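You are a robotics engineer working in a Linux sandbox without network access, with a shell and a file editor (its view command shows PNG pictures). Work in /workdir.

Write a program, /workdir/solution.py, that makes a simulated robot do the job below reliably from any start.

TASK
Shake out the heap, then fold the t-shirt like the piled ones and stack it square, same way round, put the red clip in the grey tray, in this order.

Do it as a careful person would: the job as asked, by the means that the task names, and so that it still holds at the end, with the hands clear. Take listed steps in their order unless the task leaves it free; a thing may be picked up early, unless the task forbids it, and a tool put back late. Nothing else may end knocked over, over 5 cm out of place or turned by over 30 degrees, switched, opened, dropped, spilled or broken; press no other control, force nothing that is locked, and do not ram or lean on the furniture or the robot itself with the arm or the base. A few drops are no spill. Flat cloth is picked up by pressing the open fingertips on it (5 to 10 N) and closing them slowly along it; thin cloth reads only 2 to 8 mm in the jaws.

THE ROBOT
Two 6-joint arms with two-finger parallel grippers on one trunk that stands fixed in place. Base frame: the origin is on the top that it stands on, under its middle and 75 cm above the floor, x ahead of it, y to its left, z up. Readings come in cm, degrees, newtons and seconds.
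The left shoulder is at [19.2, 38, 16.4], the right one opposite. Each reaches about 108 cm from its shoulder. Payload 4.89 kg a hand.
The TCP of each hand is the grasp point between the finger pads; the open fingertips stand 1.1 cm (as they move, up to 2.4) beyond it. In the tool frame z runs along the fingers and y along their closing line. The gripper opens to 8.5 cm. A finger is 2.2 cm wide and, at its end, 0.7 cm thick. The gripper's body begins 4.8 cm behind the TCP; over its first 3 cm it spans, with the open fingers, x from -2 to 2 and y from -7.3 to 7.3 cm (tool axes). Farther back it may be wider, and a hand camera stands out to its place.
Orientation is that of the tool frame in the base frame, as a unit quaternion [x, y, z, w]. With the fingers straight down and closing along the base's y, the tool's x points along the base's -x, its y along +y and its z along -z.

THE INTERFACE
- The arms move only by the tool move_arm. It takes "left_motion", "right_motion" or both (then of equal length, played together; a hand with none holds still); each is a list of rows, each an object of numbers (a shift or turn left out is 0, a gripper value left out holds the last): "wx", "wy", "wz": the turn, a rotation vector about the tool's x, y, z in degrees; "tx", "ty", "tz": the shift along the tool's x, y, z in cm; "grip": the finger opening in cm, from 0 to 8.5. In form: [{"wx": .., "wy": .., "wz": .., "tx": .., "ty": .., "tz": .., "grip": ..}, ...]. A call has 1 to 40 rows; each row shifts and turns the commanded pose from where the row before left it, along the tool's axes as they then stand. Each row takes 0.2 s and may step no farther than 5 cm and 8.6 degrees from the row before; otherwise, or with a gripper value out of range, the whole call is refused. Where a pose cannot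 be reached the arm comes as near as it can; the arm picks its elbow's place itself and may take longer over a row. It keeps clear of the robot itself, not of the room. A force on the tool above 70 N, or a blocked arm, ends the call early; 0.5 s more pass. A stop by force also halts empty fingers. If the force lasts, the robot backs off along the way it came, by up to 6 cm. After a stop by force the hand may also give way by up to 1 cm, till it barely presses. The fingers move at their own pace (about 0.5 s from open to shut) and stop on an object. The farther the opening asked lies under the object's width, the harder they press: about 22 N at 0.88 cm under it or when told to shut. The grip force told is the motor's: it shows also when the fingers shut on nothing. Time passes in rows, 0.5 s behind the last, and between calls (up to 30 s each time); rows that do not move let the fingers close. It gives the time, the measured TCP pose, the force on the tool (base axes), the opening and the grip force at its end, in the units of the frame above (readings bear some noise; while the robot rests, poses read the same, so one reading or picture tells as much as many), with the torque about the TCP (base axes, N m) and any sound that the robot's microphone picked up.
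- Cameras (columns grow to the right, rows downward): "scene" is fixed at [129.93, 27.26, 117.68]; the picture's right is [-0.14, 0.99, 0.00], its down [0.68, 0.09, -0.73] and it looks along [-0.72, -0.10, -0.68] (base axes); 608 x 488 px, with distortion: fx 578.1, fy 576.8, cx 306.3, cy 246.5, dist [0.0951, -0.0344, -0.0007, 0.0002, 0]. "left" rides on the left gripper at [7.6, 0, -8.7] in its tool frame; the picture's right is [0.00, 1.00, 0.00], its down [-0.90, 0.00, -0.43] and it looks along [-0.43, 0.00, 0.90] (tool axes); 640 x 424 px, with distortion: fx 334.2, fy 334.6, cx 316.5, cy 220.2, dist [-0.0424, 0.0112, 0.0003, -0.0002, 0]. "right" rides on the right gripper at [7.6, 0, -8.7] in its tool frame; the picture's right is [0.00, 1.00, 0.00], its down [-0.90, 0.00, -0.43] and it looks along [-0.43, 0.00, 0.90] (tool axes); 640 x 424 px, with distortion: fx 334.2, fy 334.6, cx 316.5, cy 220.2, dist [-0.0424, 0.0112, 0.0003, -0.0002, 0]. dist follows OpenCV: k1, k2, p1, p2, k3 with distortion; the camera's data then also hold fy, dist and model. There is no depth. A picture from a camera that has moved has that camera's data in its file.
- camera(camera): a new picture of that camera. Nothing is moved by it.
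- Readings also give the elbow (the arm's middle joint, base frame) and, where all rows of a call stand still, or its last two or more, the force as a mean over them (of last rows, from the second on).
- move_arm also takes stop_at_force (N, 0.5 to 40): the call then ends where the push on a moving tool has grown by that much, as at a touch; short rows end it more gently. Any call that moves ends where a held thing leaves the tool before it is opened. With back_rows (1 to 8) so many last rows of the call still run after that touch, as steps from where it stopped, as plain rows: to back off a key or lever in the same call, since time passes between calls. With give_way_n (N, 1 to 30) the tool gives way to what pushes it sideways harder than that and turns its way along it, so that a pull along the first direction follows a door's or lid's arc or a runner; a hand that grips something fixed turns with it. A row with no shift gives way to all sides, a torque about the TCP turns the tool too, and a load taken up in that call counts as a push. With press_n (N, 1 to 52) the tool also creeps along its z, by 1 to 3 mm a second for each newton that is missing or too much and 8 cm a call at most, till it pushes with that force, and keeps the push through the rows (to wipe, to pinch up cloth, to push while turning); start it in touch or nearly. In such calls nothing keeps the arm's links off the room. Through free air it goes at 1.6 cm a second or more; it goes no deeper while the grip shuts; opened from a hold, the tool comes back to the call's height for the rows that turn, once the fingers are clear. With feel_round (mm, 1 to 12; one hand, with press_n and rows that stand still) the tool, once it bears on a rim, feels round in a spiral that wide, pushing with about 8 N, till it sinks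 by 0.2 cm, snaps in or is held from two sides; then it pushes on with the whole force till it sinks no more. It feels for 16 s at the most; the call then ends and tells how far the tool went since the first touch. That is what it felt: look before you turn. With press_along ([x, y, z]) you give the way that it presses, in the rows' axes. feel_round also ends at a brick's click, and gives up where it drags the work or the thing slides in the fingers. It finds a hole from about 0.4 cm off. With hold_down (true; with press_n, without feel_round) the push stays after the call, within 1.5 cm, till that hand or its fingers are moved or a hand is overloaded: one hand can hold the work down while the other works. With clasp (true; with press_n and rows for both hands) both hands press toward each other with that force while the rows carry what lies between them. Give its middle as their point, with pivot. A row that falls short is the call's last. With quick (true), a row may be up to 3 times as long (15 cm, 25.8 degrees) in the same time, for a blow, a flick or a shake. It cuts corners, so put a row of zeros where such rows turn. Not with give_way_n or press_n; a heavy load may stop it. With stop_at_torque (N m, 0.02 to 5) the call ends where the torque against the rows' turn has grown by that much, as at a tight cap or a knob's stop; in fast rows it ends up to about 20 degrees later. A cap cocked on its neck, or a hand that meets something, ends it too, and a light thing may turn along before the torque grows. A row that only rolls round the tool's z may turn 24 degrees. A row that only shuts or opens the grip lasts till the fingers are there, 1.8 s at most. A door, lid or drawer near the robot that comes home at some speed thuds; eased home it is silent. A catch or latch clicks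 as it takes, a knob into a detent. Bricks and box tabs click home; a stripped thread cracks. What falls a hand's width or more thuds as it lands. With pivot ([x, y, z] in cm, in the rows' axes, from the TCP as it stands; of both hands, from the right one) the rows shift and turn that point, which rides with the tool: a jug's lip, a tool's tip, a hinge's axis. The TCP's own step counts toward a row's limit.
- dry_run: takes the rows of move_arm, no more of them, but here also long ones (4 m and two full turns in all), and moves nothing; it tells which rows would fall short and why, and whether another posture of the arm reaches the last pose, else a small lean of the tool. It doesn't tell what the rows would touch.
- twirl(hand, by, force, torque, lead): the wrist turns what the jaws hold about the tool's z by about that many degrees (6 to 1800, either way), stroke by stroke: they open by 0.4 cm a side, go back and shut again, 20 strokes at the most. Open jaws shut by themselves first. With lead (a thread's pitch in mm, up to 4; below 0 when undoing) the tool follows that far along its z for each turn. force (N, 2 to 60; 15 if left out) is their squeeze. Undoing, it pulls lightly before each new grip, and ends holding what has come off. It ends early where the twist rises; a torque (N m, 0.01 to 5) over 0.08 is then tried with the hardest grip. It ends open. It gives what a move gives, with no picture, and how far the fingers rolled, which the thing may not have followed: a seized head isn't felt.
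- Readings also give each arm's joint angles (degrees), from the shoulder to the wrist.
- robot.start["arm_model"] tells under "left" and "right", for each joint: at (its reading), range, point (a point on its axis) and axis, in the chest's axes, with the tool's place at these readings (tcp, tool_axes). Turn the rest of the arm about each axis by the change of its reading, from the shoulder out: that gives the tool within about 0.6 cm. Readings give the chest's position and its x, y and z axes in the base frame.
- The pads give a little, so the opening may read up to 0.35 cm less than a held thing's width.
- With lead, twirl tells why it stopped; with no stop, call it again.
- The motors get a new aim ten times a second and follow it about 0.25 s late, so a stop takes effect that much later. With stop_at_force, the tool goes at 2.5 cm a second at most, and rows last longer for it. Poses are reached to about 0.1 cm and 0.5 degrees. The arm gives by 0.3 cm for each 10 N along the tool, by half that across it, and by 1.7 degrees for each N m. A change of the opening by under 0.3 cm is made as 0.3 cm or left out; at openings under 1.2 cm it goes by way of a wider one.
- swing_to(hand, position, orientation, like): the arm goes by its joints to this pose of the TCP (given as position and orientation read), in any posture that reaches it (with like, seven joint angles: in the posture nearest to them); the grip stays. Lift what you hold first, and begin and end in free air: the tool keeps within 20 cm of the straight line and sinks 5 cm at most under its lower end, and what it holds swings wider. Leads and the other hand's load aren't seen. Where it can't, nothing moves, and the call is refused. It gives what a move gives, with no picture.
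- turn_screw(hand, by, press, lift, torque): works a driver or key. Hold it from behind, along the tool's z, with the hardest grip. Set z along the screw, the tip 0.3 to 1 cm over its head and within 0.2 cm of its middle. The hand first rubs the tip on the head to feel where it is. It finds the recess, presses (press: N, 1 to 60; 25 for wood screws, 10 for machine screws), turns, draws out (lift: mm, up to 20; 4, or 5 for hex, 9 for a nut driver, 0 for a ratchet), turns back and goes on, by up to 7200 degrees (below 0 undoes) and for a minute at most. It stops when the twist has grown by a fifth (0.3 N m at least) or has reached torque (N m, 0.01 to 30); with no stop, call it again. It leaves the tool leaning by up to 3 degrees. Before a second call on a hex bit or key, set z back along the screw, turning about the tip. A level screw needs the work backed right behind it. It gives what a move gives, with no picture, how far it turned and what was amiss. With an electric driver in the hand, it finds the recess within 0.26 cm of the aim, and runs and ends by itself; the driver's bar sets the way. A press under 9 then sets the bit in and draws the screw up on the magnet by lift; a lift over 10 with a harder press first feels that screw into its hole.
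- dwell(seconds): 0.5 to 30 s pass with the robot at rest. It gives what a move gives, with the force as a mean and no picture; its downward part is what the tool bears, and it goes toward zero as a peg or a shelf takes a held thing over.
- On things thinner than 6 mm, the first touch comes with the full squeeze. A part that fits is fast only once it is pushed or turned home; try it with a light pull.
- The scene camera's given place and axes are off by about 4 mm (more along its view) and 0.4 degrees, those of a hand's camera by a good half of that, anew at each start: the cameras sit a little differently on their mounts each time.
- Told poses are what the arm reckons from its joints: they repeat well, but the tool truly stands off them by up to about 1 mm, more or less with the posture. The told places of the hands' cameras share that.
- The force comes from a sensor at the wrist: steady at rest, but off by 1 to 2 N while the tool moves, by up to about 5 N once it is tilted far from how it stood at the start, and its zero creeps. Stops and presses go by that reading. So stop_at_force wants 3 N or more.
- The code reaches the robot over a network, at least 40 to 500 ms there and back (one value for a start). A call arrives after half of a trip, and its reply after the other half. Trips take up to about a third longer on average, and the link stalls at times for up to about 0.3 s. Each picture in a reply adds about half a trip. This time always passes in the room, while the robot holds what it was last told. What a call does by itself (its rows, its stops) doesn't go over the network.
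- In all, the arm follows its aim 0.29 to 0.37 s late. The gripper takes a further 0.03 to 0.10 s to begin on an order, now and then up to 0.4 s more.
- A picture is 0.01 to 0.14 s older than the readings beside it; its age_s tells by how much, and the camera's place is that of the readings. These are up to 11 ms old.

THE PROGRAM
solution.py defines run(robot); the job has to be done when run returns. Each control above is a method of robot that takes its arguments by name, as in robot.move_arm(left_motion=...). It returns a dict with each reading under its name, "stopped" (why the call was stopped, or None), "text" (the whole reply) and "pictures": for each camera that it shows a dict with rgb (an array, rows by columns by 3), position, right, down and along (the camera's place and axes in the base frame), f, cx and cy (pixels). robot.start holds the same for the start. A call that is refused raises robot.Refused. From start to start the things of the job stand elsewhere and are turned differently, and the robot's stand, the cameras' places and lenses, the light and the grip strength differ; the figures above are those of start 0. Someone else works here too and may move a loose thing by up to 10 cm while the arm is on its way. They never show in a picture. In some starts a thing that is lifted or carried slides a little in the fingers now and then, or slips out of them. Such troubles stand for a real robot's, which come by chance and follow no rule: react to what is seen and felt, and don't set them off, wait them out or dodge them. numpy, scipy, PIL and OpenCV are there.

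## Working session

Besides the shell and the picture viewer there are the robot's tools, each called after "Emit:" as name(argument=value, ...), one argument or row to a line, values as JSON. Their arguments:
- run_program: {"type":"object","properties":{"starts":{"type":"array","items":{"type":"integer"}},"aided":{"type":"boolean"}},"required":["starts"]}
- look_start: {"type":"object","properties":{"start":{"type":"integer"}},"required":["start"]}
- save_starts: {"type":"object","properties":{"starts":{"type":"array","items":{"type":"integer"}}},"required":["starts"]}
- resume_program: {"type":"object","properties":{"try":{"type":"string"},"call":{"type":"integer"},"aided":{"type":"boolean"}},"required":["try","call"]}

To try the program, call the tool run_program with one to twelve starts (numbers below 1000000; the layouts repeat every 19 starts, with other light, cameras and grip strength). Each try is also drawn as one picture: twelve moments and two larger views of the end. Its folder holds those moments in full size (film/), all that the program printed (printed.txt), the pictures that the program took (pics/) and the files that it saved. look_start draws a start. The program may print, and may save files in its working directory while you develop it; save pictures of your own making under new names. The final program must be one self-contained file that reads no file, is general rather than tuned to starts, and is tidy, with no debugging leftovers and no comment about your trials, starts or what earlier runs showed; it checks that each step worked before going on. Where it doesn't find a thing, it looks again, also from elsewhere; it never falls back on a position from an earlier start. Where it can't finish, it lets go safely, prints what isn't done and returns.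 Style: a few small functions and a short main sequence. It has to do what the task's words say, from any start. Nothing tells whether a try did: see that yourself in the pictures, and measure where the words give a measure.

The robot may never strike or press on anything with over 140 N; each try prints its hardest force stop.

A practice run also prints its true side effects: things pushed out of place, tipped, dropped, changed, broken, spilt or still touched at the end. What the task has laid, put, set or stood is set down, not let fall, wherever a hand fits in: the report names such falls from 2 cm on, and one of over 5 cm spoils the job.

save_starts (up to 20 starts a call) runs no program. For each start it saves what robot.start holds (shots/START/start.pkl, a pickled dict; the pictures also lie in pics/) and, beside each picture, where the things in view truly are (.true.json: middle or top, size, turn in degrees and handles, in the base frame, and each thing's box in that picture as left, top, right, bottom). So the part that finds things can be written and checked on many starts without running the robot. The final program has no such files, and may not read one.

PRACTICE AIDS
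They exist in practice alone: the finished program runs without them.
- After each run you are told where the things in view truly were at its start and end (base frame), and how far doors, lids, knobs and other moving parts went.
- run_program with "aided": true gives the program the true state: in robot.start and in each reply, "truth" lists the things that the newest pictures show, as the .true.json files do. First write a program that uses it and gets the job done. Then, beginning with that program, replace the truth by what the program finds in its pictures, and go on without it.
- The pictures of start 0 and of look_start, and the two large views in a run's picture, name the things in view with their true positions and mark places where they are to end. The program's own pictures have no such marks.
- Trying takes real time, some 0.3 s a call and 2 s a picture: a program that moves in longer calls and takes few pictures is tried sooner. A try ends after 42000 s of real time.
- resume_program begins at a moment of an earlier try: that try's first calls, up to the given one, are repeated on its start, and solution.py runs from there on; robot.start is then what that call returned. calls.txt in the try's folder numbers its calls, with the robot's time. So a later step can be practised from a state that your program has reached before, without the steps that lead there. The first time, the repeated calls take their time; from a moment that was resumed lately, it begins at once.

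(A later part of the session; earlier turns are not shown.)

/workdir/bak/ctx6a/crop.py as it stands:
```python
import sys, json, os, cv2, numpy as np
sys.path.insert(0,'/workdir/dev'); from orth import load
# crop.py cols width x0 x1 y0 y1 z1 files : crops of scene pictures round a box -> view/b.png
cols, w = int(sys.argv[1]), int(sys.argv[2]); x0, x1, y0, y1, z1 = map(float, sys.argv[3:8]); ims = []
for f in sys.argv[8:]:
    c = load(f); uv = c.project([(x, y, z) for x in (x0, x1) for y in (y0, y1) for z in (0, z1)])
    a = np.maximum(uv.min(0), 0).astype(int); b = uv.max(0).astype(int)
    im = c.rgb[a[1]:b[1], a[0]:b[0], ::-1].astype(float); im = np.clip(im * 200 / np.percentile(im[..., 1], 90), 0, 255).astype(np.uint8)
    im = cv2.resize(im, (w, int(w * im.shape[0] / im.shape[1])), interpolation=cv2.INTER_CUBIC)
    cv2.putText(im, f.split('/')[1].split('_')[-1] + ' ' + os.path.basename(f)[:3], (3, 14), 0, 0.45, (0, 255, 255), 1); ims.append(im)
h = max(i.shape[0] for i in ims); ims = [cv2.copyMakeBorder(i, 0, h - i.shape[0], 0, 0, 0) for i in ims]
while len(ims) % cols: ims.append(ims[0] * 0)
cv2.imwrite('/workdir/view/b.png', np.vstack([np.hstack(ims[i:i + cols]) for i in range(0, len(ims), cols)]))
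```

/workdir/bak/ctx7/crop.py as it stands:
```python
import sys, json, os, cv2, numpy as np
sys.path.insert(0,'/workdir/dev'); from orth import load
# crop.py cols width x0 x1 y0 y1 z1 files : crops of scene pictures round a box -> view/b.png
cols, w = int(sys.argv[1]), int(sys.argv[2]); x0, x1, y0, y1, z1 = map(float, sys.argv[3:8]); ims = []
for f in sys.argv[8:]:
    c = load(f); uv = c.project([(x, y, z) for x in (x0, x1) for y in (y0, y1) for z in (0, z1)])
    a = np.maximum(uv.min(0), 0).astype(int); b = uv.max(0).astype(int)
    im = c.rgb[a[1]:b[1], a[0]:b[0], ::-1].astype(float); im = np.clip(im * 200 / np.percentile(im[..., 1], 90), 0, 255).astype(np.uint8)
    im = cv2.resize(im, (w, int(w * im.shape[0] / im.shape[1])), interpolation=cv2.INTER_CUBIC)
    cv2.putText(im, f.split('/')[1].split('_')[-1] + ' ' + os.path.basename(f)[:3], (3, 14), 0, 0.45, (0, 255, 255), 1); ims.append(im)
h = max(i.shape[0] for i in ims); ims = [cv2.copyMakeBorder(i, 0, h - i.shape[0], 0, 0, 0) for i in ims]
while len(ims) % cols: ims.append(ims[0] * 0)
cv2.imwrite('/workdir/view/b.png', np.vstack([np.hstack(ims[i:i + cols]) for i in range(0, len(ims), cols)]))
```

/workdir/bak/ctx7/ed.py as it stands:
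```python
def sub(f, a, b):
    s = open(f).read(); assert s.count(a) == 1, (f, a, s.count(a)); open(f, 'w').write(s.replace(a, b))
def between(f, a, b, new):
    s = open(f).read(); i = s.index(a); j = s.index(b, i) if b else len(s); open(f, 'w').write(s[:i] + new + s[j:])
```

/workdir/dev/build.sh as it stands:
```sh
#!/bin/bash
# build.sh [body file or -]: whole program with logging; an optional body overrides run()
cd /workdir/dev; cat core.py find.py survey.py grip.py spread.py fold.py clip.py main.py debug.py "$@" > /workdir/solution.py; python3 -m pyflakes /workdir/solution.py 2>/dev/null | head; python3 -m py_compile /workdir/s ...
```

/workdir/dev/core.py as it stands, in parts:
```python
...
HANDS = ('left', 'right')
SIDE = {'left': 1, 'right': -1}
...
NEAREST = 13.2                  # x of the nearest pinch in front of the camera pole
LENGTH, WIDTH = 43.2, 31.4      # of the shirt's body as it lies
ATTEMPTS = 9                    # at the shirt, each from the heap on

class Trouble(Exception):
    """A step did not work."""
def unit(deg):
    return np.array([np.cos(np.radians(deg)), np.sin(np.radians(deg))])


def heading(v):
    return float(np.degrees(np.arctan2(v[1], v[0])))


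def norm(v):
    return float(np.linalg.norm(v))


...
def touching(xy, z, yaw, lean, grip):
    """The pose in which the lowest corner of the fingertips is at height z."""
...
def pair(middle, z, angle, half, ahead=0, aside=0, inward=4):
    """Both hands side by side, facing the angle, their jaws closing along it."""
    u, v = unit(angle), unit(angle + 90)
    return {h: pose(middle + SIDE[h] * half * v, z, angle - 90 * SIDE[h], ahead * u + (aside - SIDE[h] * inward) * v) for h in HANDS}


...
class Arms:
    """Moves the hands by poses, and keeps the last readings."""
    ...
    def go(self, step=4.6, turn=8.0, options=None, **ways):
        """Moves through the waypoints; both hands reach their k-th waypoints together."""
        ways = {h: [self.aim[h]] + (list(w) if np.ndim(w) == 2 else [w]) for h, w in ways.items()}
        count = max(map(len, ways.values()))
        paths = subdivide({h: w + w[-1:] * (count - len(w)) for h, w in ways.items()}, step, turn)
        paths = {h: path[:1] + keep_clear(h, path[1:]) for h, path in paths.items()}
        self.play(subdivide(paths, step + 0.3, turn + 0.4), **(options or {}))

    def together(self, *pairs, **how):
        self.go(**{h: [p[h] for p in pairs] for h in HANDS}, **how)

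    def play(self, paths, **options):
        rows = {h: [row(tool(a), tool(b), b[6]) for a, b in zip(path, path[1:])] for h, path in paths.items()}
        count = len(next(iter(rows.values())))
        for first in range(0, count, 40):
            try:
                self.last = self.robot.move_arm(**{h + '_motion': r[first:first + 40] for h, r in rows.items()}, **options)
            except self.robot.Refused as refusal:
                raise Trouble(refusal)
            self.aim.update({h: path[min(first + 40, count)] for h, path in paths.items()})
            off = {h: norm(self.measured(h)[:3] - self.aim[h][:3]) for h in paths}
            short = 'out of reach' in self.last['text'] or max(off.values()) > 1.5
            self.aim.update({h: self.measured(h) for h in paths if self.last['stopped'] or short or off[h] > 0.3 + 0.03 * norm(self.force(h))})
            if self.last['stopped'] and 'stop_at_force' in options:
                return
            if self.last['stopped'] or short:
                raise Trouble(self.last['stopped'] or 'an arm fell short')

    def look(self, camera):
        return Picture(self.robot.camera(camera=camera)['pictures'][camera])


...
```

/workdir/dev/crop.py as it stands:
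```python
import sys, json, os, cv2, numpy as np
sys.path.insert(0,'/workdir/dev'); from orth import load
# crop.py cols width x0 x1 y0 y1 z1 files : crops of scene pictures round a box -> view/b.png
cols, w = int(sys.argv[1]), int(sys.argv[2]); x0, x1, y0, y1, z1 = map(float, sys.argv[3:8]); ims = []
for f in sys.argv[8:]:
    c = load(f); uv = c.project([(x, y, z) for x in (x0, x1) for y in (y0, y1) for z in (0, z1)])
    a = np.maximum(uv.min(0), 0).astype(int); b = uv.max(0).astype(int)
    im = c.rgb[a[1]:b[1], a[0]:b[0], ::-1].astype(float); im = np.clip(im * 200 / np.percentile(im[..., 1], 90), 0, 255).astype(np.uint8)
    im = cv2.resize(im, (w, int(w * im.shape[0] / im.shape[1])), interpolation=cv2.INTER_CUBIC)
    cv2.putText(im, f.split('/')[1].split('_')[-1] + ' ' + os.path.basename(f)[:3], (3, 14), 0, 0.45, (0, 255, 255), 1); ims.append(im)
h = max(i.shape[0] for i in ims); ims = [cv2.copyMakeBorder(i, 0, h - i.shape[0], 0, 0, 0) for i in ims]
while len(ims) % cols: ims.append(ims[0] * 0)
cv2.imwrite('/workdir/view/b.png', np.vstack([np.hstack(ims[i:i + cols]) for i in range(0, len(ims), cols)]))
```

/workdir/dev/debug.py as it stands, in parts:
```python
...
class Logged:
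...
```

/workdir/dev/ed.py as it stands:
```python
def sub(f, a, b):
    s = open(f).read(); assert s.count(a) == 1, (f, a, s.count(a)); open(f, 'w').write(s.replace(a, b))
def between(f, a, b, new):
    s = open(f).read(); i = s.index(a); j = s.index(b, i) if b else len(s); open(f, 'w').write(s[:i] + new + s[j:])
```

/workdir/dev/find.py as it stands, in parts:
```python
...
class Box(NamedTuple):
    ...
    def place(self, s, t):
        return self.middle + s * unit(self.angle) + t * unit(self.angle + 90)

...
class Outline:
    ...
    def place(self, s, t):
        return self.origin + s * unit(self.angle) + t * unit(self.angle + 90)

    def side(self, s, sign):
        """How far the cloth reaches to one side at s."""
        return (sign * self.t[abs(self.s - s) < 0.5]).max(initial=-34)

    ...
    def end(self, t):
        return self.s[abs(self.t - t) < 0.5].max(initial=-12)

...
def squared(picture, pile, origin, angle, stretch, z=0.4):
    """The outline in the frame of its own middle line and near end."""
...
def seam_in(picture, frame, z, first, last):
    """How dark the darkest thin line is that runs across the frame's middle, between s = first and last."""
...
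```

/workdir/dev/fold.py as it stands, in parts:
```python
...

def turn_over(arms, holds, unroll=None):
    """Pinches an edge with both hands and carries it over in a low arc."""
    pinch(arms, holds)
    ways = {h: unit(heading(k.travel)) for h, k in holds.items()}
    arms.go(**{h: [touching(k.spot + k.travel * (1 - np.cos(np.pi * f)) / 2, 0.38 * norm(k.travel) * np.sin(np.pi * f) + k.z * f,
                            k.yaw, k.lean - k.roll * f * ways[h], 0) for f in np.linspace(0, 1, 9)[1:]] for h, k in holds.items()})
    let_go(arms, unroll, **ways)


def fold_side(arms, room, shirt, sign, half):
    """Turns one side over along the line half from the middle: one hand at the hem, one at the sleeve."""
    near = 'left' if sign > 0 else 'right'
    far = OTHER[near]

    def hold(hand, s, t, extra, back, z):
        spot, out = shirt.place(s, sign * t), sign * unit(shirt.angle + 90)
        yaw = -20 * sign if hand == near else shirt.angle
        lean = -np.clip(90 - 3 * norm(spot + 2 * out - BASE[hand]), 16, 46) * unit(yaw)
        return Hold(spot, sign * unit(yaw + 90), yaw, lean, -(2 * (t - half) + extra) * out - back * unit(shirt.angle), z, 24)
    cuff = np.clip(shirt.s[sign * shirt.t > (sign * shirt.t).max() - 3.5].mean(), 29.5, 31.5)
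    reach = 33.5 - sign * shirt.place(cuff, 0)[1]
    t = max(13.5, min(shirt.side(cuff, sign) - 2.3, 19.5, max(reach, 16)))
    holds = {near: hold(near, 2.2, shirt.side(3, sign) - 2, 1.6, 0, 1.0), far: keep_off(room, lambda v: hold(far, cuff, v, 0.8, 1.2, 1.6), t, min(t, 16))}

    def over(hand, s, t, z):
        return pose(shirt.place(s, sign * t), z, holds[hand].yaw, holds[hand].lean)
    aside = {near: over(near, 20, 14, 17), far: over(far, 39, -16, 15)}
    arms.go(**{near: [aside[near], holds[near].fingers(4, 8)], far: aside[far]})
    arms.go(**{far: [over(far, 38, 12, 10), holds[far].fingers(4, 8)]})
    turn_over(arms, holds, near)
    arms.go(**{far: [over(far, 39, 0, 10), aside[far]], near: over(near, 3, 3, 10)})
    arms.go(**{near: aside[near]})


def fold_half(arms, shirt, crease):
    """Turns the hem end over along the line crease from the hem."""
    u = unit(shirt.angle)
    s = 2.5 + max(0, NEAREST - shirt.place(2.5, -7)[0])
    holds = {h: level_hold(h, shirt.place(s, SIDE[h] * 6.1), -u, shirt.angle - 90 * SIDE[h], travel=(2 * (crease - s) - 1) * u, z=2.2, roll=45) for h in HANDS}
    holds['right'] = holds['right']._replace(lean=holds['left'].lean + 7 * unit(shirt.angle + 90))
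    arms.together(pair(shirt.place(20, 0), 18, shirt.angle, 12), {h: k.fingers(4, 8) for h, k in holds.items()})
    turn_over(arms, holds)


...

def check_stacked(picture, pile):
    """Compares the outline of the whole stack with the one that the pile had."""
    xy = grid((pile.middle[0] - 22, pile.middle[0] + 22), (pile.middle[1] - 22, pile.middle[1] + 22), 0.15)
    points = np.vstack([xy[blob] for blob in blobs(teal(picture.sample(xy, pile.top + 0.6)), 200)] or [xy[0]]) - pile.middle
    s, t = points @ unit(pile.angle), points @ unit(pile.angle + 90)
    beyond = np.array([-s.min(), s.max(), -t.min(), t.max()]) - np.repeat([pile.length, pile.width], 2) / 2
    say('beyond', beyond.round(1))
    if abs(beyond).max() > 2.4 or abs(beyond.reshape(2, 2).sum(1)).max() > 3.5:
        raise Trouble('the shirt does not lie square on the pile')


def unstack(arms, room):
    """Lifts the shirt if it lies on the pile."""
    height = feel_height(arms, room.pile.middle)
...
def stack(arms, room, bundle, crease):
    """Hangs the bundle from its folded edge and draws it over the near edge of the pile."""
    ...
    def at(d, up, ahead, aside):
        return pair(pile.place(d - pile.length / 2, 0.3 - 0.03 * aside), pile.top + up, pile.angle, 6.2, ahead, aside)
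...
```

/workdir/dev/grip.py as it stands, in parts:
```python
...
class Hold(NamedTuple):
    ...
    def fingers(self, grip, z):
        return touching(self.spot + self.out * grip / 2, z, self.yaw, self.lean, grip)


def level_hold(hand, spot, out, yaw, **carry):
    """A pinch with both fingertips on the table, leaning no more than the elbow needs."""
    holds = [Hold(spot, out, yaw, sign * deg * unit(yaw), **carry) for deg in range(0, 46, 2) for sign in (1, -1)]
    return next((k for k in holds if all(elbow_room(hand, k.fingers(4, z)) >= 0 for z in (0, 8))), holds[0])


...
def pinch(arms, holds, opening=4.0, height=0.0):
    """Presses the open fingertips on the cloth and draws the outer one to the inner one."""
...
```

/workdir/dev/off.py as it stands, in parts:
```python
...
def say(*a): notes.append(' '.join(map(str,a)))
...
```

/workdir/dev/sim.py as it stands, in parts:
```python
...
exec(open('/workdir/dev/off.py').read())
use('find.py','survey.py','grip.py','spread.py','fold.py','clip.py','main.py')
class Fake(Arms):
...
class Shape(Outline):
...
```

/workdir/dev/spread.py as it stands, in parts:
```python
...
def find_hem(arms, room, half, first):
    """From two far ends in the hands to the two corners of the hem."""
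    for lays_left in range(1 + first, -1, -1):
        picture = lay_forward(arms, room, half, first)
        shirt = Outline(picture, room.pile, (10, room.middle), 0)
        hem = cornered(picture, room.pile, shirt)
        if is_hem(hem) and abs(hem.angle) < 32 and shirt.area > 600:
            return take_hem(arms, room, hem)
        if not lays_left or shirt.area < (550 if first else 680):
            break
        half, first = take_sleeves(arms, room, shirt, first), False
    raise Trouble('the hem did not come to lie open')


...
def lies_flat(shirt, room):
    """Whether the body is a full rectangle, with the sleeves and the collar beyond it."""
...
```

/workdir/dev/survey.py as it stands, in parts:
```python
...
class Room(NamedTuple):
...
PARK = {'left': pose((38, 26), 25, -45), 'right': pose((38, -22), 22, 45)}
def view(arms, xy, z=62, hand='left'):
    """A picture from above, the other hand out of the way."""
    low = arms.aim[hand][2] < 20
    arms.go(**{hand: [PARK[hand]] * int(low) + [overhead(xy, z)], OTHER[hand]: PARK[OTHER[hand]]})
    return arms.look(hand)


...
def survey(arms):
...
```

```bash
cd /workdir/dev; cat > p2.py <<'E'
from ed import *
sub('core.py','ATTEMPTS = 9 ','ATTEMPTS = 15')
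sub('spread.py',' and abs(hem.angle) < 32 and shirt.area > 600:',' and abs(hem.angle) < 32:')
between('fold.py','def turn_over','def fold_side','''def turn_over(arms, holds, unroll=None, rise=0):
    """Pinches an edge with both hands and carries it over in a low arc, which may begin with a steep rise."""
    def arc(hand, f):
        k = holds[hand]
        z = max(0.38 * norm(k.travel) * np.sin(np.pi * f) + k.z * f, rise * (f < 0.5))
        return touching(k.spot + k.travel * (1 - np.cos(np.pi * f)) / 2, z, k.yaw, k.lean - k.roll * f * ways[hand], 0)
    ways = {h: unit(heading(k.travel)) for h, k in holds.items()}
    pinch(arms, holds)
    arms.go(**{h: [arc(h, f) for f in np.linspace(0, 1, 9)[1:]] for h in holds})
    let_go(arms, unroll, **ways)


''')
between('fold.py','def fold_half','def check_stacked','''def fold_half(arms, strip, crease, draw):
    """Turns the hem end over along the line crease from the hem; its rise first draws the strip that far in."""
    u = unit(strip.angle)
    s = 2.5 + max(0, NEAREST - strip.place(2.5, -7)[0])
    carry = {'travel': (2 * (crease - s) - 1 - draw) * u, 'z': 2.2, 'roll': 45}
    holds = {h: level_hold(h, strip.place(s, SIDE[h] * 6.1), -u, strip.angle - 90 * SIDE[h], **carry) for h in HANDS}
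    holds['right'] = holds['right']._replace(lean=holds['left'].lean + 7 * unit(strip.angle + 90))
    arms.together(pair(strip.place(20, 0), 18, strip.angle, 12), {h: k.fingers(4, 8) for h, k in holds.items()})
    turn_over(arms, holds, rise=5.7 + 2.2 * draw)


def unrolled_hem(shirt, room):
    """Where the hem ends once it is unrolled, going by the shoulders if they lie on the table."""
    shoulders = (shirt.end(-15) + shirt.end(15)) / 2
    on_table = shirt.place(shoulders, 0)[0] < room.edge - 0.3
    return shirt.place(on_table * np.clip(shoulders - SHOULDERS, -3, 0), 0)


def fold(arms, room, shirt):
    """Returns the folded shirt's outline, from its folded edge on, and the length of its hem half."""
    half, hem, u = room.pile.width / 2 + 0.4, unrolled_hem(shirt, room), unit(shirt.angle)
    fold_side(arms, room, shirt, -1, half)
    fold_side(arms, room, shirt, 1, half)
    strip = squared(view(arms, (38, room.lane.middle[1])), room.pile, shirt.origin, shirt.angle, (3, 32), 0.8)
    sides = [strip.side(s, sign) for s in range(2, 35, 4) for sign in (1, -1)]
    say('strip', strip.origin.round(1), round(strip.angle, 1), np.round(sides, 1).tolist(), round(strip.t.min(), 1), round(strip.t.max(), 1))
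    if min(sides) < half - 2.6 or abs(strip.t).max() > half + 1.3:
        raise Trouble('the sides did not fold straight')
    draw = np.clip(hem[0] + LENGTH - room.edge - 4.5, 0, 5)
    fold_half(arms, strip, (hem - strip.origin) @ u + LENGTH - room.pile.length + 0.2, draw)
    bundle = squared(view(arms, (38, room.lane.middle[1])), room.pile, strip.place(20, 0), strip.angle, (2, 12), 1.2)
    crease = (bundle.origin - hem) @ u + draw
    say('bundle', hem.round(1), round(draw, 1), bundle.origin.round(1), round(bundle.angle, 1), round(crease, 1), round(bundle.t.min(), 1), round(bundle.t.max(), 1), round(bundle.s.max(), 1))
    if abs(LENGTH - crease - room.pile.length) > 2.2 or abs(bundle.t).max() > half + 1.6:
        raise Trouble('the shirt did not fold to the size of the pile')
    return bundle, crease


''')
sub('core.py',"ATTEMPTS = 15","SHOULDERS = 38.6                # from its hem to the outer ends of its shoulders\nATTEMPTS = 15")
sub('fold.py','''"""Compares the outline of the whole stack with the one that the pile had."""''','''"""Compares the outline of the whole stack with the one that the pile had, and sees that the collar is at its end."""''')
sub('fold.py','''        raise Trouble('the shirt does not lie square on the pile')
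''','''        raise Trouble('the shirt does not lie square on the pile')
    say('seam', round(seam_in(picture, pile, pile.top + 1.6, 8.3 - pile.length / 2, 12.5 - pile.length / 2), 3))
    if seam_in(picture, pile, pile.top + 1.6, 8.3 - pile.length / 2, 12.5 - pile.length / 2) > 0.035:
        raise Trouble('the collar lies too far from the end of the pile')
''')
E
python3 p2.py; grep -n "ATTEMPTS =\|SHOULDERS =" core.py; cat > t18.py <<'E'
exec(open('sim.py').read())
pile=Box(np.array([33.1,-18.5]),6.8,21.65,17.5,4.6); room=Room(50.2,pile,[Box(np.array([30,44.25]),72,10,10)],Box(np.array([12.4,13]),7,0,0),18.5)
def variant(steps,k):
    def let_go(arms, unroll=None, **away):
        arms.go(**{h: [arms.at(h, (*(d * u + (out * (unroll not in (h,None)),0)), up), grip) + np.r_[0, 0, 0, 0, k * up * u * (h == unroll), 0] for d, out, up, grip in steps] for h, u in away.items()})
    return let_go
for name,lg in (('old',variant(((0.3,0,0.2,1.5),(0.8,0,0.5,3),(1.6,0,1.2,3),(3,0,4,3),(3,0,8,3)),2)),
   ('out',variant(((0.3,0,0.2,1.5),(0.8,0,0.5,3),(1.6,0,1.2,3),(3,1.5,4,3),(3,3,8,3)),2)),
   ('out+back',variant(((0.3,0,0.2,1.5),(0.8,0,0.5,3),(1.6,0,1.2,3),(3,1.5,4,3),(1.5,3,8,3)),2)),
   ('back',variant(((0.3,0,0.2,1.5),(0.8,0,0.5,3),(1.6,0,1.2,3),(3,0,4,3),(1,0,8,3)),2))):
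    let_go=lg; print(name)
    for o,ang,reach in (((12.3,13.4),9,22),((12.3,14),11,24),((10.4,13.1),7,20),((11,13),0,24),((11,8.5),-3,24)):
        sh=Shape(o,ang,31,reach); a=Fake(**PARK); out=[]
        for sign in (-1,1):
            fold_side(a,room,sh,sign,9.15); out+=[(sign,i,float(g[0]),*g[1].split()[1:3]) for i,g in enumerate(a.gaps) if g[0]<2.8]; a.gaps=[]
        print('  ',o,ang,out)
E
python3 t18.py
```

```text
25:SHOULDERS = 38.6                # from its hem to the outer ends of its shoulders
26:ATTEMPTS = 15                   # at the shirt, each from the heap on
old
   (12.3, 13.4) 9 [(-1, 6, 1.9, '5/5', 'l.shoulder-r.bar'), (1, 5, 2.5, '8/8', 'l.w1-r.w2'), (1, 6, 0.9, '5/5', 'l.w3-r.w2')]
   (12.3, 14) 11 [(-1, 5, 2.7, '8/8', 'l.upper-r.w3'), (-1, 6, 1.0, '5/5', 'l.shoulder-r.bar'), (1, 1, -99.0, '7/10', 'right'), (1, 2, -99.0, '1/1', 'right'), (1, 5, 2.1, '8/8', 'l.w1-r.w2'), (1, 6, 0.9, '5/5', 'l.w3-r.w2')]
   (10.4, 13.1) 7 [(-1, 6, 1.7, '5/5', 'l.shoulder-r.bar'), (1, 6, 1.6, '5/5', 'l.w3-r.w2')]
   (11, 13) 0 [(1, 5, 1.7, '7/8', 'l.w3-r.cam'), (1, 6, 0.7, '4/5', 'l.w2-r.cam')]
   (11, 8.5) -3 []
out
   (12.3, 13.4) 9 [(-1, 6, 2.0, '4/5', 'l.shoulder-r.bar'), (1, 5, 2.5, '8/8', 'l.w1-r.w2'), (1, 6, 2.5, '1/5', 'l.w1-r.w2')]
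   (12.3, 14) 11 [(-1, 5, 2.7, '8/8', 'l.upper-r.w3'), (-1, 6, 1.1, '4/5', 'l.shoulder-r.bar'), (1, 1, -99.0, '7/10', 'right'), (1, 2, -99.0, '1/1', 'right'), (1, 5, 2.1, '8/8', 'l.w1-r.w2'), (1, 6, 2.1, '1/5', 'l.w1-r.w2')]
   (10.4, 13.1) 7 [(-1, 6, 1.8, '4/5', 'l.shoulder-r.bar'), (1, 6, 2.7, '4/5', 'l.w3-r.w2')]
   (11, 13) 0 [(1, 5, 1.7, '7/8', 'l.w3-r.cam'), (1, 6, 1.4, '3/5', 'l.w2-r.cam')]
   (11, 8.5) -3 []
out+back
   (12.3, 13.4) 9 [(-1, 6, 2.0, '4/6', 'l.shoulder-r.bar'), (1, 5, 2.5, '8/8', 'l.w1-r.w2'), (1, 6, 2.5, '1/5', 'l.w1-r.w2')]
   (12.3, 14) 11 [(-1, 5, 2.7, '8/8', 'l.upper-r.w3'), (-1, 6, 1.1, '4/6', 'l.shoulder-r.bar'), (1, 1, -99.0, '7/10', 'right'), (1, 2, -99.0, '1/1', 'right'), (1, 5, 2.1, '8/8', 'l.w1-r.w2'), (1, 6, 2.1, '1/5', 'l.w1-r.w2')]
   (10.4, 13.1) 7 [(-1, 6, 1.8, '4/6', 'l.shoulder-r.bar'), (1, 6, 2.7, '4/5', 'l.w3-r.w2')]
   (11, 13) 0 [(1, 5, 1.7, '7/8', 'l.w3-r.cam'), (1, 6, 1.4, '3/5', 'l.w2-r.cam')]
   (11, 8.5) -3 []
back
   (12.3, 13.4) 9 [(-1, 6, 2.0, '4/6', 'l.shoulder-r.bar'), (1, 5, 2.5, '8/8', 'l.w1-r.w2'), (1, 6, 1.2, '5/6', 'l.w3-r.w2')]
   (12.3, 14) 11 [(-1, 5, 2.7, '8/8', 'l.upper-r.w3'), (-1, 6, 1.1, '4/6', 'l.shoulder-r.bar'), (1, 1, -99.0, '7/10', 'right'), (1, 2, -99.0, '1/1', 'right'), (1, 5, 2.1, '8/8', 'l.w1-r.w2'), (1, 6, 1.1, '6/6', 'l.w3-r.w2')]
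   (10.4, 13.1) 7 [(-1, 6, 1.8, '4/6', 'l.shoulder-r.bar'), (1, 6, 1.5, '5/6', 'l.w3-r.w2')]
   (11, 13) 0 [(1, 5, 1.7, '7/8', 'l.w3-r.cam'), (1, 6, 0.6, '5/6', 'l.w2-r.cam')]
   (11, 8.5) -3 []
```

```bash
cd /workdir/dev; cat > p3.py <<'E'
from ed import *
between('grip.py','def let_go','def clearance','''def let_go(arms, unroll=None, **away):
    """Opens and draws off, so that the held edge falls the way given. One hand may unroll as it rises; the other then makes room."""
    def drawn_off(hand, d, up, grip):
        q = arms.at(hand, (*(d * away[hand]), up), grip)
        if hand == unroll:
            q[4:6] += 2 * up * away[hand]
        elif unroll:
            q[0] += 0.4 * up
        return q
    arms.go(**{h: [drawn_off(h, *step) for step in ((0.3, 0.2, 1.5), (0.8, 0.5, 3), (1.6, 1.2, 3), (3, 4, 3), (3, 8, 3))] for h in away})


''')
E
python3 p3.py; cat > t18.py <<'E'
exec(open('sim.py').read())
pile=Box(np.array([33.1,-18.5]),6.8,21.65,17.5,4.6); room=Room(50.2,pile,[Box(np.array([30,44.25]),72,10,10)],Box(np.array([12.4,13]),7,0,0),18.5)
src=open('fold.py').read()
for name in ('-20 * sign','-20 if sign > 0 else 10','-20 if sign > 0 else 0','-20 if sign > 0 else -10'):
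    exec(src.replace('-20 * sign','('+name+')')); print(name)
    for o,ang,reach in (((12.3,13.4),9,22),((12.3,14),9,24),((10.4,13.1),7,20),((11,13),0,24),((11,8.5),-3,24),((10,6),0,24)):
        sh=Shape(o,ang,31,reach); a=Fake(**PARK); out=[]
        for sign in (-1,):
            fold_side(a,room,sh,sign,9.15); out+=[(sign,i,float(g[0]),*g[1].split()[1:3]) for i,g in enumerate(a.gaps) if g[0]<3.8]; a.gaps=[]
        print('  ',o,ang,out)
E
python3 t18.py
```

```text
-20 * sign
   (12.3, 13.4) 9 [(-1, 5, 3.5, '8/8', 'l.upper-r.w3'), (-1, 6, 2.0, '4/5', 'l.shoulder-r.bar')]
   (12.3, 14) 9 [(-1, 5, 3.2, '8/8', 'l.upper-r.w3'), (-1, 6, 1.4, '5/5', 'l.shoulder-r.bar'), (-1, 7, 3.6, '1/7', 'l.shoulder-r.bar')]
   (10.4, 13.1) 7 [(-1, 5, 3.2, '8/8', 'l.upper-r.w3'), (-1, 6, 1.8, '4/5', 'l.shoulder-r.bar'), (-1, 7, 3.3, '1/8', 'l.shoulder-r.bar')]
   (11, 13) 0 [(-1, 6, 3.7, '5/5', 'l.shoulder-r.bar')]
   (11, 8.5) -3 []
   (10, 6) 0 [(-1, 5, 3.7, '4/8', 'r.cam-pole')]
-20 if sign > 0 else 10
   (12.3, 13.4) 9 [(-1, 6, 2.7, '4/5', 'l.shoulder-r.bar')]
   (12.3, 14) 9 [(-1, 6, 2.1, '4/5', 'l.shoulder-r.bar')]
   (10.4, 13.1) 7 [(-1, 6, 2.5, '4/5', 'l.shoulder-r.bar')]
   (11, 13) 0 []
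   (11, 8.5) -3 []
   (10, 6) 0 [(-1, 5, 3.4, '4/8', 'r.cam-pole')]
-20 if sign > 0 else 0
   (12.3, 13.4) 9 [(-1, 6, 2.6, '4/5', 'l.shoulder-r.cam')]
   (12.3, 14) 9 [(-1, 5, 3.5, '8/8', 'l.shoulder-r.cam'), (-1, 6, 2.0, '4/5', 'l.shoulder-r.cam')]
   (10.4, 13.1) 7 [(-1, 6, 2.8, '4/5', 'l.shoulder-r.cam')]
   (11, 13) 0 []
   (11, 8.5) -3 []
   (10, 6) 0 [(-1, 5, 3.3, '4/8', 'r.cam-pole')]
-20 if sign > 0 else -10
   (12.3, 13.4) 9 [(-1, 5, 3.5, '8/8', 'l.shoulder-r.cam'), (-1, 6, 1.8, '4/5', 'l.shoulder-r.cam')]
   (12.3, 14) 9 [(-1, 5, 2.9, '8/8', 'l.shoulder-r.cam'), (-1, 6, 1.3, '4/5', 'l.shoulder-r.cam')]
   (10.4, 13.1) 7 [(-1, 5, 3.7, '8/8', 'l.shoulder-r.cam'), (-1, 6, 2.0, '4/5', 'l.shoulder-r.cam')]
   (11, 13) 0 [(-1, 6, 3.0, '4/5', 'l.shoulder-r.cam')]
   (11, 8.5) -3 []
   (10, 6) 0 [(-1, 5, 3.4, '4/8', 'r.cam-pole')]
```

```bash
cd /workdir/dev; python3 - <<'E'
from ed import *
sub('grip.py','q[4:6] += 2 * up * away[hand]','q[4:6] += min(3.5 * up, 18) * away[hand]')
sub('fold.py','yaw = -20 * sign if hand == near else shirt.angle',"yaw = {'left': -20, 'right': 12}[hand] if hand == near else shirt.angle")
E
cat > t18.py <<'E'
exec(open('sim.py').read())
pile=Box(np.array([33.1,-18.5]),6.8,21.65,17.5,4.6); room=Room(50.2,pile,[Box(np.array([30,44.25]),72,10,10)],Box(np.array([12.4,13]),7,0,0),18.5)
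for o,ang,reach in (((12.3,13.4),9,22),((12.3,14),9,24),((10.4,13.1),7,20),((11,13),0,24),((11,12.6),-2,24),((11,8.5),-3,24),((10,6),0,24),((8.5,9),0,24)):
    sh=Shape(o,ang,31,reach); a=Fake(**PARK); out=[]
    for sign in (-1,1):
        fold_side(a,room,sh,sign,9.15); out+=[(sign,i,float(g[0]),*g[1].split()[1:3]) for i,g in enumerate(a.gaps) if g[0]<3.2]; a.gaps=[]
    a.aim=dict(PARK); fold_half(a,sh,22,4.7*(ang==0)); out+=[('half',i,float(g[0]),*g[1].split()[1:3]) for i,g in enumerate(a.gaps) if g[0]<2.5]
    print('  ',o,ang,out)
E
python3 t18.py; awk '$1>=96 && $1<=120' ../runs/050_start118/calls.txt | tr '\n' ';' | sed 's/move_arm/m/g; s/ s / /g';  awk '$1>=60 && $1<=72' ../runs/050_start108/calls.txt | tr '\n' ';' | sed 's/move_arm/m/g; s/ s / /g'; awk '$1>=56 && $1<=96' ../runs/050_start118/calls.txt | tr '\n' ';' | sed 's/move_arm/m/g; s/ s / /g'; cat b2.py
```

```text
   (12.3, 13.4) 9 [(-1, 6, 2.8, '6/6', 'l.shoulder-r.bar'), (1, 5, 2.5, '8/8', 'l.w1-r.w2'), (1, 6, 2.0, '5/6', 'l.w3-r.w2')]
   (12.3, 14) 9 [(-1, 6, 2.2, '6/6', 'l.shoulder-r.bar'), (1, 1, -99.0, '7/10', 'right'), (1, 5, 2.6, '8/8', 'l.fore-r.cam'), (1, 6, 2.1, '5/6', 'l.w3-r.w2')]
   (10.4, 13.1) 7 [(-1, 6, 2.6, '6/6', 'l.shoulder-r.bar'), (1, 3, 2.9, '1/3', 'l.cam-shoulder'), (1, 4, 3.1, '1/6', 'l.cam-shoulder'), (1, 5, 2.8, '6/8', 'l.w1-r.cam'), (1, 6, 2.4, '4/6', 'l.w3-r.w2'), ('half', 3, 2.4, '1/6', 'r.bar-foot')]
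   (11, 13) 0 [(1, 5, 1.7, '7/8', 'l.w3-r.cam'), (1, 6, 1.4, '4/6', 'l.w3-r.cam'), ('half', 2, 2.2, '3/3', 'r.bar-foot'), ('half', 3, 2.1, '1/6', 'r.bar-foot')]
   (11, 12.6) -2 [(1, 5, 1.7, '7/8', 'l.w3-r.cam'), (1, 6, 1.8, '3/6', 'l.w2-r.cam'), ('half', 2, 2.1, '3/3', 'r.bar-foot'), ('half', 3, 1.9, '1/6', 'r.bar-foot')]
   (11, 8.5) -3 [('half', 0, 1.9, '13/13', 'r.bar-pole'), ('half', 1, 1.9, '1/1', 'r.bar-pole'), ('half', 2, 1.6, '3/3', 'r.bar-foot'), ('half', 3, 1.5, '1/6', 'r.bar-foot')]
   (10, 6) 0 [('half', 0, 2.0, '12/12', 'r.bar-pole'), ('half', 1, 2.0, '1/1', 'r.bar-pole'), ('half', 2, 1.7, '3/3', 'r.bar-foot'), ('half', 3, 1.6, '1/6', 'r.bar-foot')]
   (8.5, 9) 0 [(-1, 5, 1.9, '3/8', 'r.cam-pole'), ('half', 0, 1.9, '13/13', 'r.bar-pole'), ('half', 1, 1.9, '1/1', 'r.bar-pole'), ('half', 2, 1.6, '3/3', 'r.bar-foot'), ('half', 3, 1.5, '1/6', 'r.bar-foot')]
96 210.8 m;97 210.9 camera;98 211.8 m;99 213.3 m;100 216.0 m;101 218.5 m;102 218.6 camera;103 220.3 m;104 226.0 m;105 227.5 m;106 228.3 m;107 229.8 m;108 232.5 m;109 235.0 m;110 235.1 camera;111 237.0 m;112 237.1 camera;113 239.6 m;114 240.9 m;115 242.1 m;116 244.0 m;117 245.5 m;118 251.6 m;119 252.7 m;120 252.8 camera;60 121.7 m;61 124.4 m;62 129.7 m;63 131.4 m;64 133.1 m;65 137.7 m;66 137.7 camera;67 143.9 m;68 144.0 camera;69 147.6 m;70 151.7 m;71 154.3 m;72 155.2 m;56 116.4 m;57 117.7 m;58 119.5 m;59 121.4 m;60 123.5 m;61 126.0 m;62 131.1 m;63 132.9 m;64 134.3 m;65 138.8 m;66 138.9 camera;67 145.1 m;68 145.2 camera;69 148.8 m;70 152.7 m;71 155.3 m;72 156.2 m;73 157.5 m;74 159.4 m;75 161.7 m;76 163.3 m;77 165.6 m;78 167.2 m;79 170.1 m;80 172.8 m;81 173.7 m;82 175.0 m;83 177.4 m;84 179.7 m;85 181.5 m;86 184.7 m;87 186.3 m;88 191.3 m;89 191.4 camera;90 196.3 m;91 197.2 m;92 198.5 m;93 200.3 m;94 204.2 m;95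 205.9 m;96 210.8 m;def run(robot):
    arms = Arms(Logged(robot))
    room = plan(Room(50.2, Box(np.array([29.9, -20.0]), 2, 21.8, 17.8, 4.6), []))
    bundle = Shape((32.5, 14.2), -0.9)
    crease = 21.2
    pile = measure_pile(arms, room.pile.middle, room.pile.top)
    u, v = unit(bundle.angle), unit(bundle.angle + 90)
    holds = {h: Hold(bundle.place(3.2, SIDE[h] * 6.2), -u, bundle.angle - 90 * SIDE[h], 12 * u - SIDE[h] * 4 * v) for h in HANDS}
    arms.together(pair(bundle.place(4, 0), 22, bundle.angle, 12), {h: k.fingers(5.5, 9) for h, k in holds.items()})
    pinch(arms, holds, 5.5)
    arms.together(*(pair(bundle.place(s, 0), z, bundle.angle, 6.2, ahead) for s, z, ahead in ((5, 8, 6), (12, 22, -10), (12, 31, -25))))
    arms.look('scene')
    def at(d, up, ahead, aside):
        return pair(pile.place(d - pile.length / 2, 0.4), pile.top + up, pile.angle, 6.2, ahead, aside)
    hem = crease - 4.6
    arms.together(at(8, 26, -40, 0), at(-2.3, 26, -48, 0)); arms.look('scene')
    arms.together(at(-2.3, hem, -48, 0)); arms.look('scene')
    arms.together(at(3, hem - 0.4, -45, 0), at(10, 11, -42, 0), at(16, 5, -40, 0), at(pile.length - 2.1, 1.3, -40, 0), step=3.5); arms.look('scene')
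    let_go(arms, **{h: unit(pile.angle) for h in HANDS})
    arms.go(left=PARK['left'])
    check_stacked(view(arms, (max(pile.middle[0] + 4, 32), pile.middle[1]), 48, 'right'), pile)
def Shape(o, a): return Box(np.array(o), a, 0, 0)
```

```bash
cd /workdir/dev; python3 - <<'E'
from ed import *
sub('fold.py','''    let_go(arms, unroll, **ways)
''','''    with suppress(Trouble):  # the arms may stop short of each other once the cloth is free
        let_go(arms, unroll, **ways)
''')
E
cat > b6.py <<'E'
def run(robot):
    arms = Arms(Logged(robot))
    room = survey(arms)
    shirt = squared(view(arms, (38, room.lane.middle[1])), room.pile, room.lane.middle, room.lane.angle, (3, 20))
    lies_flat(shirt, room)
    bundle, crease = fold(arms, room, shirt)
    arms.look('scene')
    stack(arms, room, bundle, crease)
E
./build.sh b6.py 2>&1 | tail -3; cd ..
```

```text
(no output)
```

Emit:
resume_program(
  try="050_start108",
  call=66,
)

```text
start 108: the program crashed; ended at 190 s after 27 calls; force stops 0; side effects: returned tee is still touched; picture: runs/051_start108/film.png
truly, at the start (base frame, cm): teal t-shirt middle [26.9, 20.1, 3.7], its own corners (two of the hem, then the upper outer ends) [[18.9, 20.1, 0.2], [26.3, 21.3, 0.1], [31.8, 10.7, 0.1], [21.5, 28.3, 0.1]], the middle of its top edge [35.2, 18.8, 0.5], 19% lying open; red clip middle [38.5, 54.8, 1.6], turned -153.0 degrees; grey tray top [30.2, 43.8, 0.9], turned 87.0 degrees; washcloth middle [17.0, 69.8, 2.2], its own corners [[18.1, 74.6, 0.3], [10.9, 65.8, 0.3], [20.4, 67.7, 3.9], [26.3, 76.8, 0.3]], 28% lying open; folded teal t-shirt middle [32.6, -18.6, 3.7], turned 96.0 degrees; folded teal t-shirt middle [32.4, -18.1, 1.6], turned 94.0 degrees; returns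 board middle [29.0, 51.8, 0.3], turned 100.0 degrees; stock board middle [33.3, -18.0, 0.3], turned 95.0 degrees; clip tray middle [30.2, 43.7, 1.8], turned 87.0 degrees
truly, at the end (base frame, cm): teal t-shirt middle [34.7, 15.5, 1.2], its own corners (two of the hem, then the upper outer ends) [[13.3, 8.9, 0.9], [12.2, 18.8, 4.6], [46.6, 18.5, 5.2], [46.1, 18.0, 3.3]], the middle of its top edge [52.7, 18.5, -1.9], 46% lying open; red clip middle [38.5, 54.8, 1.6], turned -153.0 degrees; grey tray top [30.2, 43.8, 0.9], turned 87.0 degrees; clip tray middle [30.2, 43.7, 1.8], turned 87.0 degrees; right drawer of the table middle [30.2, 44.0, -9.5], slid to 0.0 (shut 0.0, open 31.0); returns board middle [29.0, 51.8, 0.3], turned 100.0 degrees; folded teal t-shirt middle [32.4, -18.1, 1.6], turned 94.0 degrees; stock board middle [33.3, -18.0, 0.3], turned 95.0 degrees; folded teal t-shirt middle [32.6, -18.6, 3.7], turned 96.0 degrees
truly, parts that move: right drawer of the table slides from 0 (shut) to 310 (open) mm: 0 at the start, 0 to 0 on the way, 0 at the end
Traceback (most recent call last):
  File "solution.py", line 1175, in run
    bundle, crease = fold(arms, room, shirt)
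                     ~~~~^^^^^^^^^^^^^^^^^^^
  File "solution.py", line 939, in fold
    fold_side(arms, room, shirt, 1, half)
    ~~~~~~~~~^^^^^^^^^^^^^^^^^^^^^^^^^^^^
  File "solution.py", line 912, in fold_side
    turn_over(arms, holds, near)
    ~~~~~~~~~^^^^^^^^^^^^^^^^^^^
  File "solution.py", line 887, in turn_over
    arms.go(**{h: [arc(h, f) for f in np.linspace(0, 1, 9)[1:]] for h in holds})
    ~~~~~~~^^^^^^^^^^^^^^^^^^^^^^^^^^^^^^^^^^^^^^^^^^^^^^^^^^^^^^^^^^^^^^^^^^^^^
  File "solution.py", line 176, in go
    self.play(subdivide(paths, step + 0.3, turn + 0.4), **(options or {}))
    ~~~~~~~~~^^^^^^^^^^^^^^^^^^^^^^^^^^^^^^^^^^^^^^^^^^^^^^^^^^^^^^^^^^^^^
  File "solution.py", line 196, in play
    raise Trouble(self.last['stopped'] or 'an arm fell short')
<run_path>.Trouble: an arm fell short
```

Emit:
resume_program(
  try="050_start118",
  call=66,
)

```text
start 118: the program ran to its end; ended at 250 s after 55 calls; force stops 0; side effects: none; picture: runs/052_start118/film.png
truly, at the start (base frame, cm): teal t-shirt middle [37.8, 67.1, 3.7], its own corners (two of the hem, then the upper outer ends) [[37.3, 75.0, 0.2], [38.9, 67.8, 0.1], [28.8, 61.6, 0.1], [45.7, 73.1, 0.2]], the middle of its top edge [37.1, 58.7, 0.5], 19% lying open; red clip middle [36.5, 50.5, 1.6], turned 0.0 degrees; grey tray top [24.8, 44.6, 1.0], turned -17.0 degrees; clip tray middle [24.8, 44.6, 2.0], turned -17.0 degrees; returns board middle [27.0, 47.2, 0.3], turned 101.0 degrees; folded teal t-shirt middle [26.3, -20.9, 3.7], turned 103.0 degrees; folded teal t-shirt middle [26.1, -20.7, 1.6], turned 101.0 degrees
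truly, at the end (base frame, cm): teal t-shirt middle [26.1, -20.7, 6.0], its own corners (two of the hem, then the upper outer ends) [[21.6, -28.1, 5.4], [19.2, -19.1, 5.6], [20.7, -21.8, 5.0], [23.5, -30.7, 6.4]], the middle of its top edge [14.2, -22.4, 3.9], 30% lying open; red clip middle [36.5, 50.5, 1.6], turned 0.0 degrees; grey tray top [24.8, 44.6, 1.0], turned -17.0 degrees; folded teal t-shirt middle [26.3, -20.9, 3.7], turned 103.0 degrees; clip tray middle [24.8, 44.6, 2.0], turned -17.0 degrees; returns board middle [27.0, 47.2, 0.3], turned 101.0 degrees; folded teal t-shirt middle [26.1, -20.7, 1.6], turned 101.0 degrees; stock board middle [26.9, -20.3, 0.3], turned 102.0 degrees; right drawer of the table middle [25.2, 39.0, -9.5], slid to 0.0 (shut 0.0, open 31.0)
truly, parts that move: left drawer of the table slides from 0 (shut) to 310 (open) mm: 0 at the start, 0 to 0 on the way, 0 at the end; right drawer of the table slides from 0 (shut) to 310 (open) mm: 0 at the start, 0 to 0 on the way, 0 at the end; brown mailer left front ear turns from 90 (shut) to 0 (open) degrees: -0 at the start, -0 to -0 on the way, -0 at the end; brown mailer front wall turns from 90 (shut) to 0 (open) degrees: 0 at the start, 0 to 0 on the way, 0 at the end; brown mailer right front ear turns from 90 (shut) to 0 (open) degrees: -0 at the start, -0 to -0 on the way, -0 at the end
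```

```bash
cd /workdir; tail -22 runs/051_start108/log.txt | cut -c1-260; echo; grep -vE "^\[" runs/052_start118/log.txt | cut -c1-220; ls runs/052_start118/pics/*.png | xargs -n1 basename | tr '\n' ' '
```

```text
[9] t=156 L37.9,25.9,27.4 F0 w8.52 R40.1,-18.5,36.9 F-2 w8.52 
[10] look right
pile ends 0.059 0.019
room 50.2 [ 33.1 -18.5] [ 6.6 21.6 17.4  4.6] (array([12.4, 13. ]), 7) 18.5
[11] t=158 L41.1,13.0,50.9 F0 w8.52 R37.9,-22.1,24.5 F0 w8.52 
[12] look left
flat [12.2 12.9] 6.6 -0.3 0.1 [ 0.8  0.4 -0.  -0.2  0.2] reach -21.2 19.8 42.4 1311
[13] t=162 L49.7,33.3,17.3 F0 w8.52 R17.0,-2.3,10.6 F-1 w4.00 
[14] t=165 L46.1,-2.3,10.5 F0 w4.04 
[15] t=166 L46.1,-2.2,7.5 F0 w4.04 R17.0,-2.3,7.6 F-0 w4.00 
[16] t=167 L46.1,-2.3,2.7 F3 w4.04 R17.0,-2.3,2.7 F0 w4.00 
[17] t=170 L45.9,-0.3,2.8 F3 w0.36 R16.7,-0.3,2.8 F3 w0.29 
[18] t=172 L42.6,16.9,4.3 F0 w0.36 R15.2,11.7,3.8 F-0 w0.29 
[19] t=174 L45.4,19.8,12.3 F0 w2.95 R15.0,13.8,12.1 F-0 w3.00 
[20] t=176 L49.7,33.3,17.3 F0 w2.95 R16.1,10.4,12.4 F-1 w3.00 
[21] t=178 R34.3,1.5,19.4 F-1 w3.00 
[22] t=181 L15.0,28.0,10.4 F1 w3.96 R53.4,1.6,17.4 F-0 w3.00 
[23] t=184 R41.9,35.5,10.6 F-1 w4.00 
[24] t=184 L15.1,28.0,7.4 F1 w3.96 R41.9,35.4,7.7 F-0 w4.00 
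[25] t=186 L15.1,28.0,2.5 F1 w3.96 R42.0,35.4,2.8 F-0 w4.00 
[26] t=188 L14.4,26.1,2.6 F4 w0.36 R42.2,33.5,2.9 F2 w0.32 
[27] t=190 L15.4,15.9,5.5 F1 w0.36 R42.9,18.1,8.0 F-0 w0.32  left hand n: row 7 (row 7: the arm would meet the other arm; short by 1.0 cm and 2.0 degrees) right handan: row 7 (row 7: the arm would meet the other arm; short by 1.9 cm and 2.0 degrees)

tray score 0.046
pile ends 0.064 0.021
room 45.0 [ 26.6 -20.9] [13.5 21.7 17.4  4.6] (array([11. , 10.5]), 0) 17.0
flat [11.4 10.5] 1.1 -0.5 -0.1 [-0.2 -0.  -0.   0.2 -0. ] reach -18.2 19.8 36.8 1140
strip [11.  10.3] 1.1 [8.0, 8.0, 8.2, 8.0, 8.2, 8.0, 8.2, 8.4, 8.4, 8.4, 8.4, 8.4, 8.4, 8.2, 8.4, 9.6, 8.4, 9.8] -10.2 8.4
bundle [11.4 10.5] 5.0 [28.2 11.5] -5.2 21.8 -9.4 9.8 19.8
pile ends 0.063 0.021
beyond [ 1.9 -0.1  0.5  1.5]
seam 0.014
086_left.png 089_left.png 091_right.png 098_right.png 100_left.png 124_left.png 134_left.png 135_scene.png 137_right.png 151_right.png 
```

```bash
cd /workdir; python3 dev/orth.py 3 6 60 -10 32 0.12 0.8 runs/052_start118/pics/{100,124,134}_left.png; cp view/a.png /tmp/a1.png; python3 dev/orth.py 1 6 44 -38 -4 0.0845 5.8 runs/052_start118/pics/151_right.png; python3 dev/crop.py 1 450 22 55 -5 28 4 runs/052_start118/pics/135_scene.png; python3 - <<'E'
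import cv2,numpy as np
ims=[cv2.imread(f) for f in ('/tmp/a1.png','view/a.png','view/b.png')]; h=450
cv2.imwrite('view/a.png',np.hstack([cv2.resize(i,(int(i.shape[1]*h/i.shape[0]*(1 if k<2 else 0.7)),h)) for k,i in enumerate(ims)]))
E
```

```text
(no output)
```

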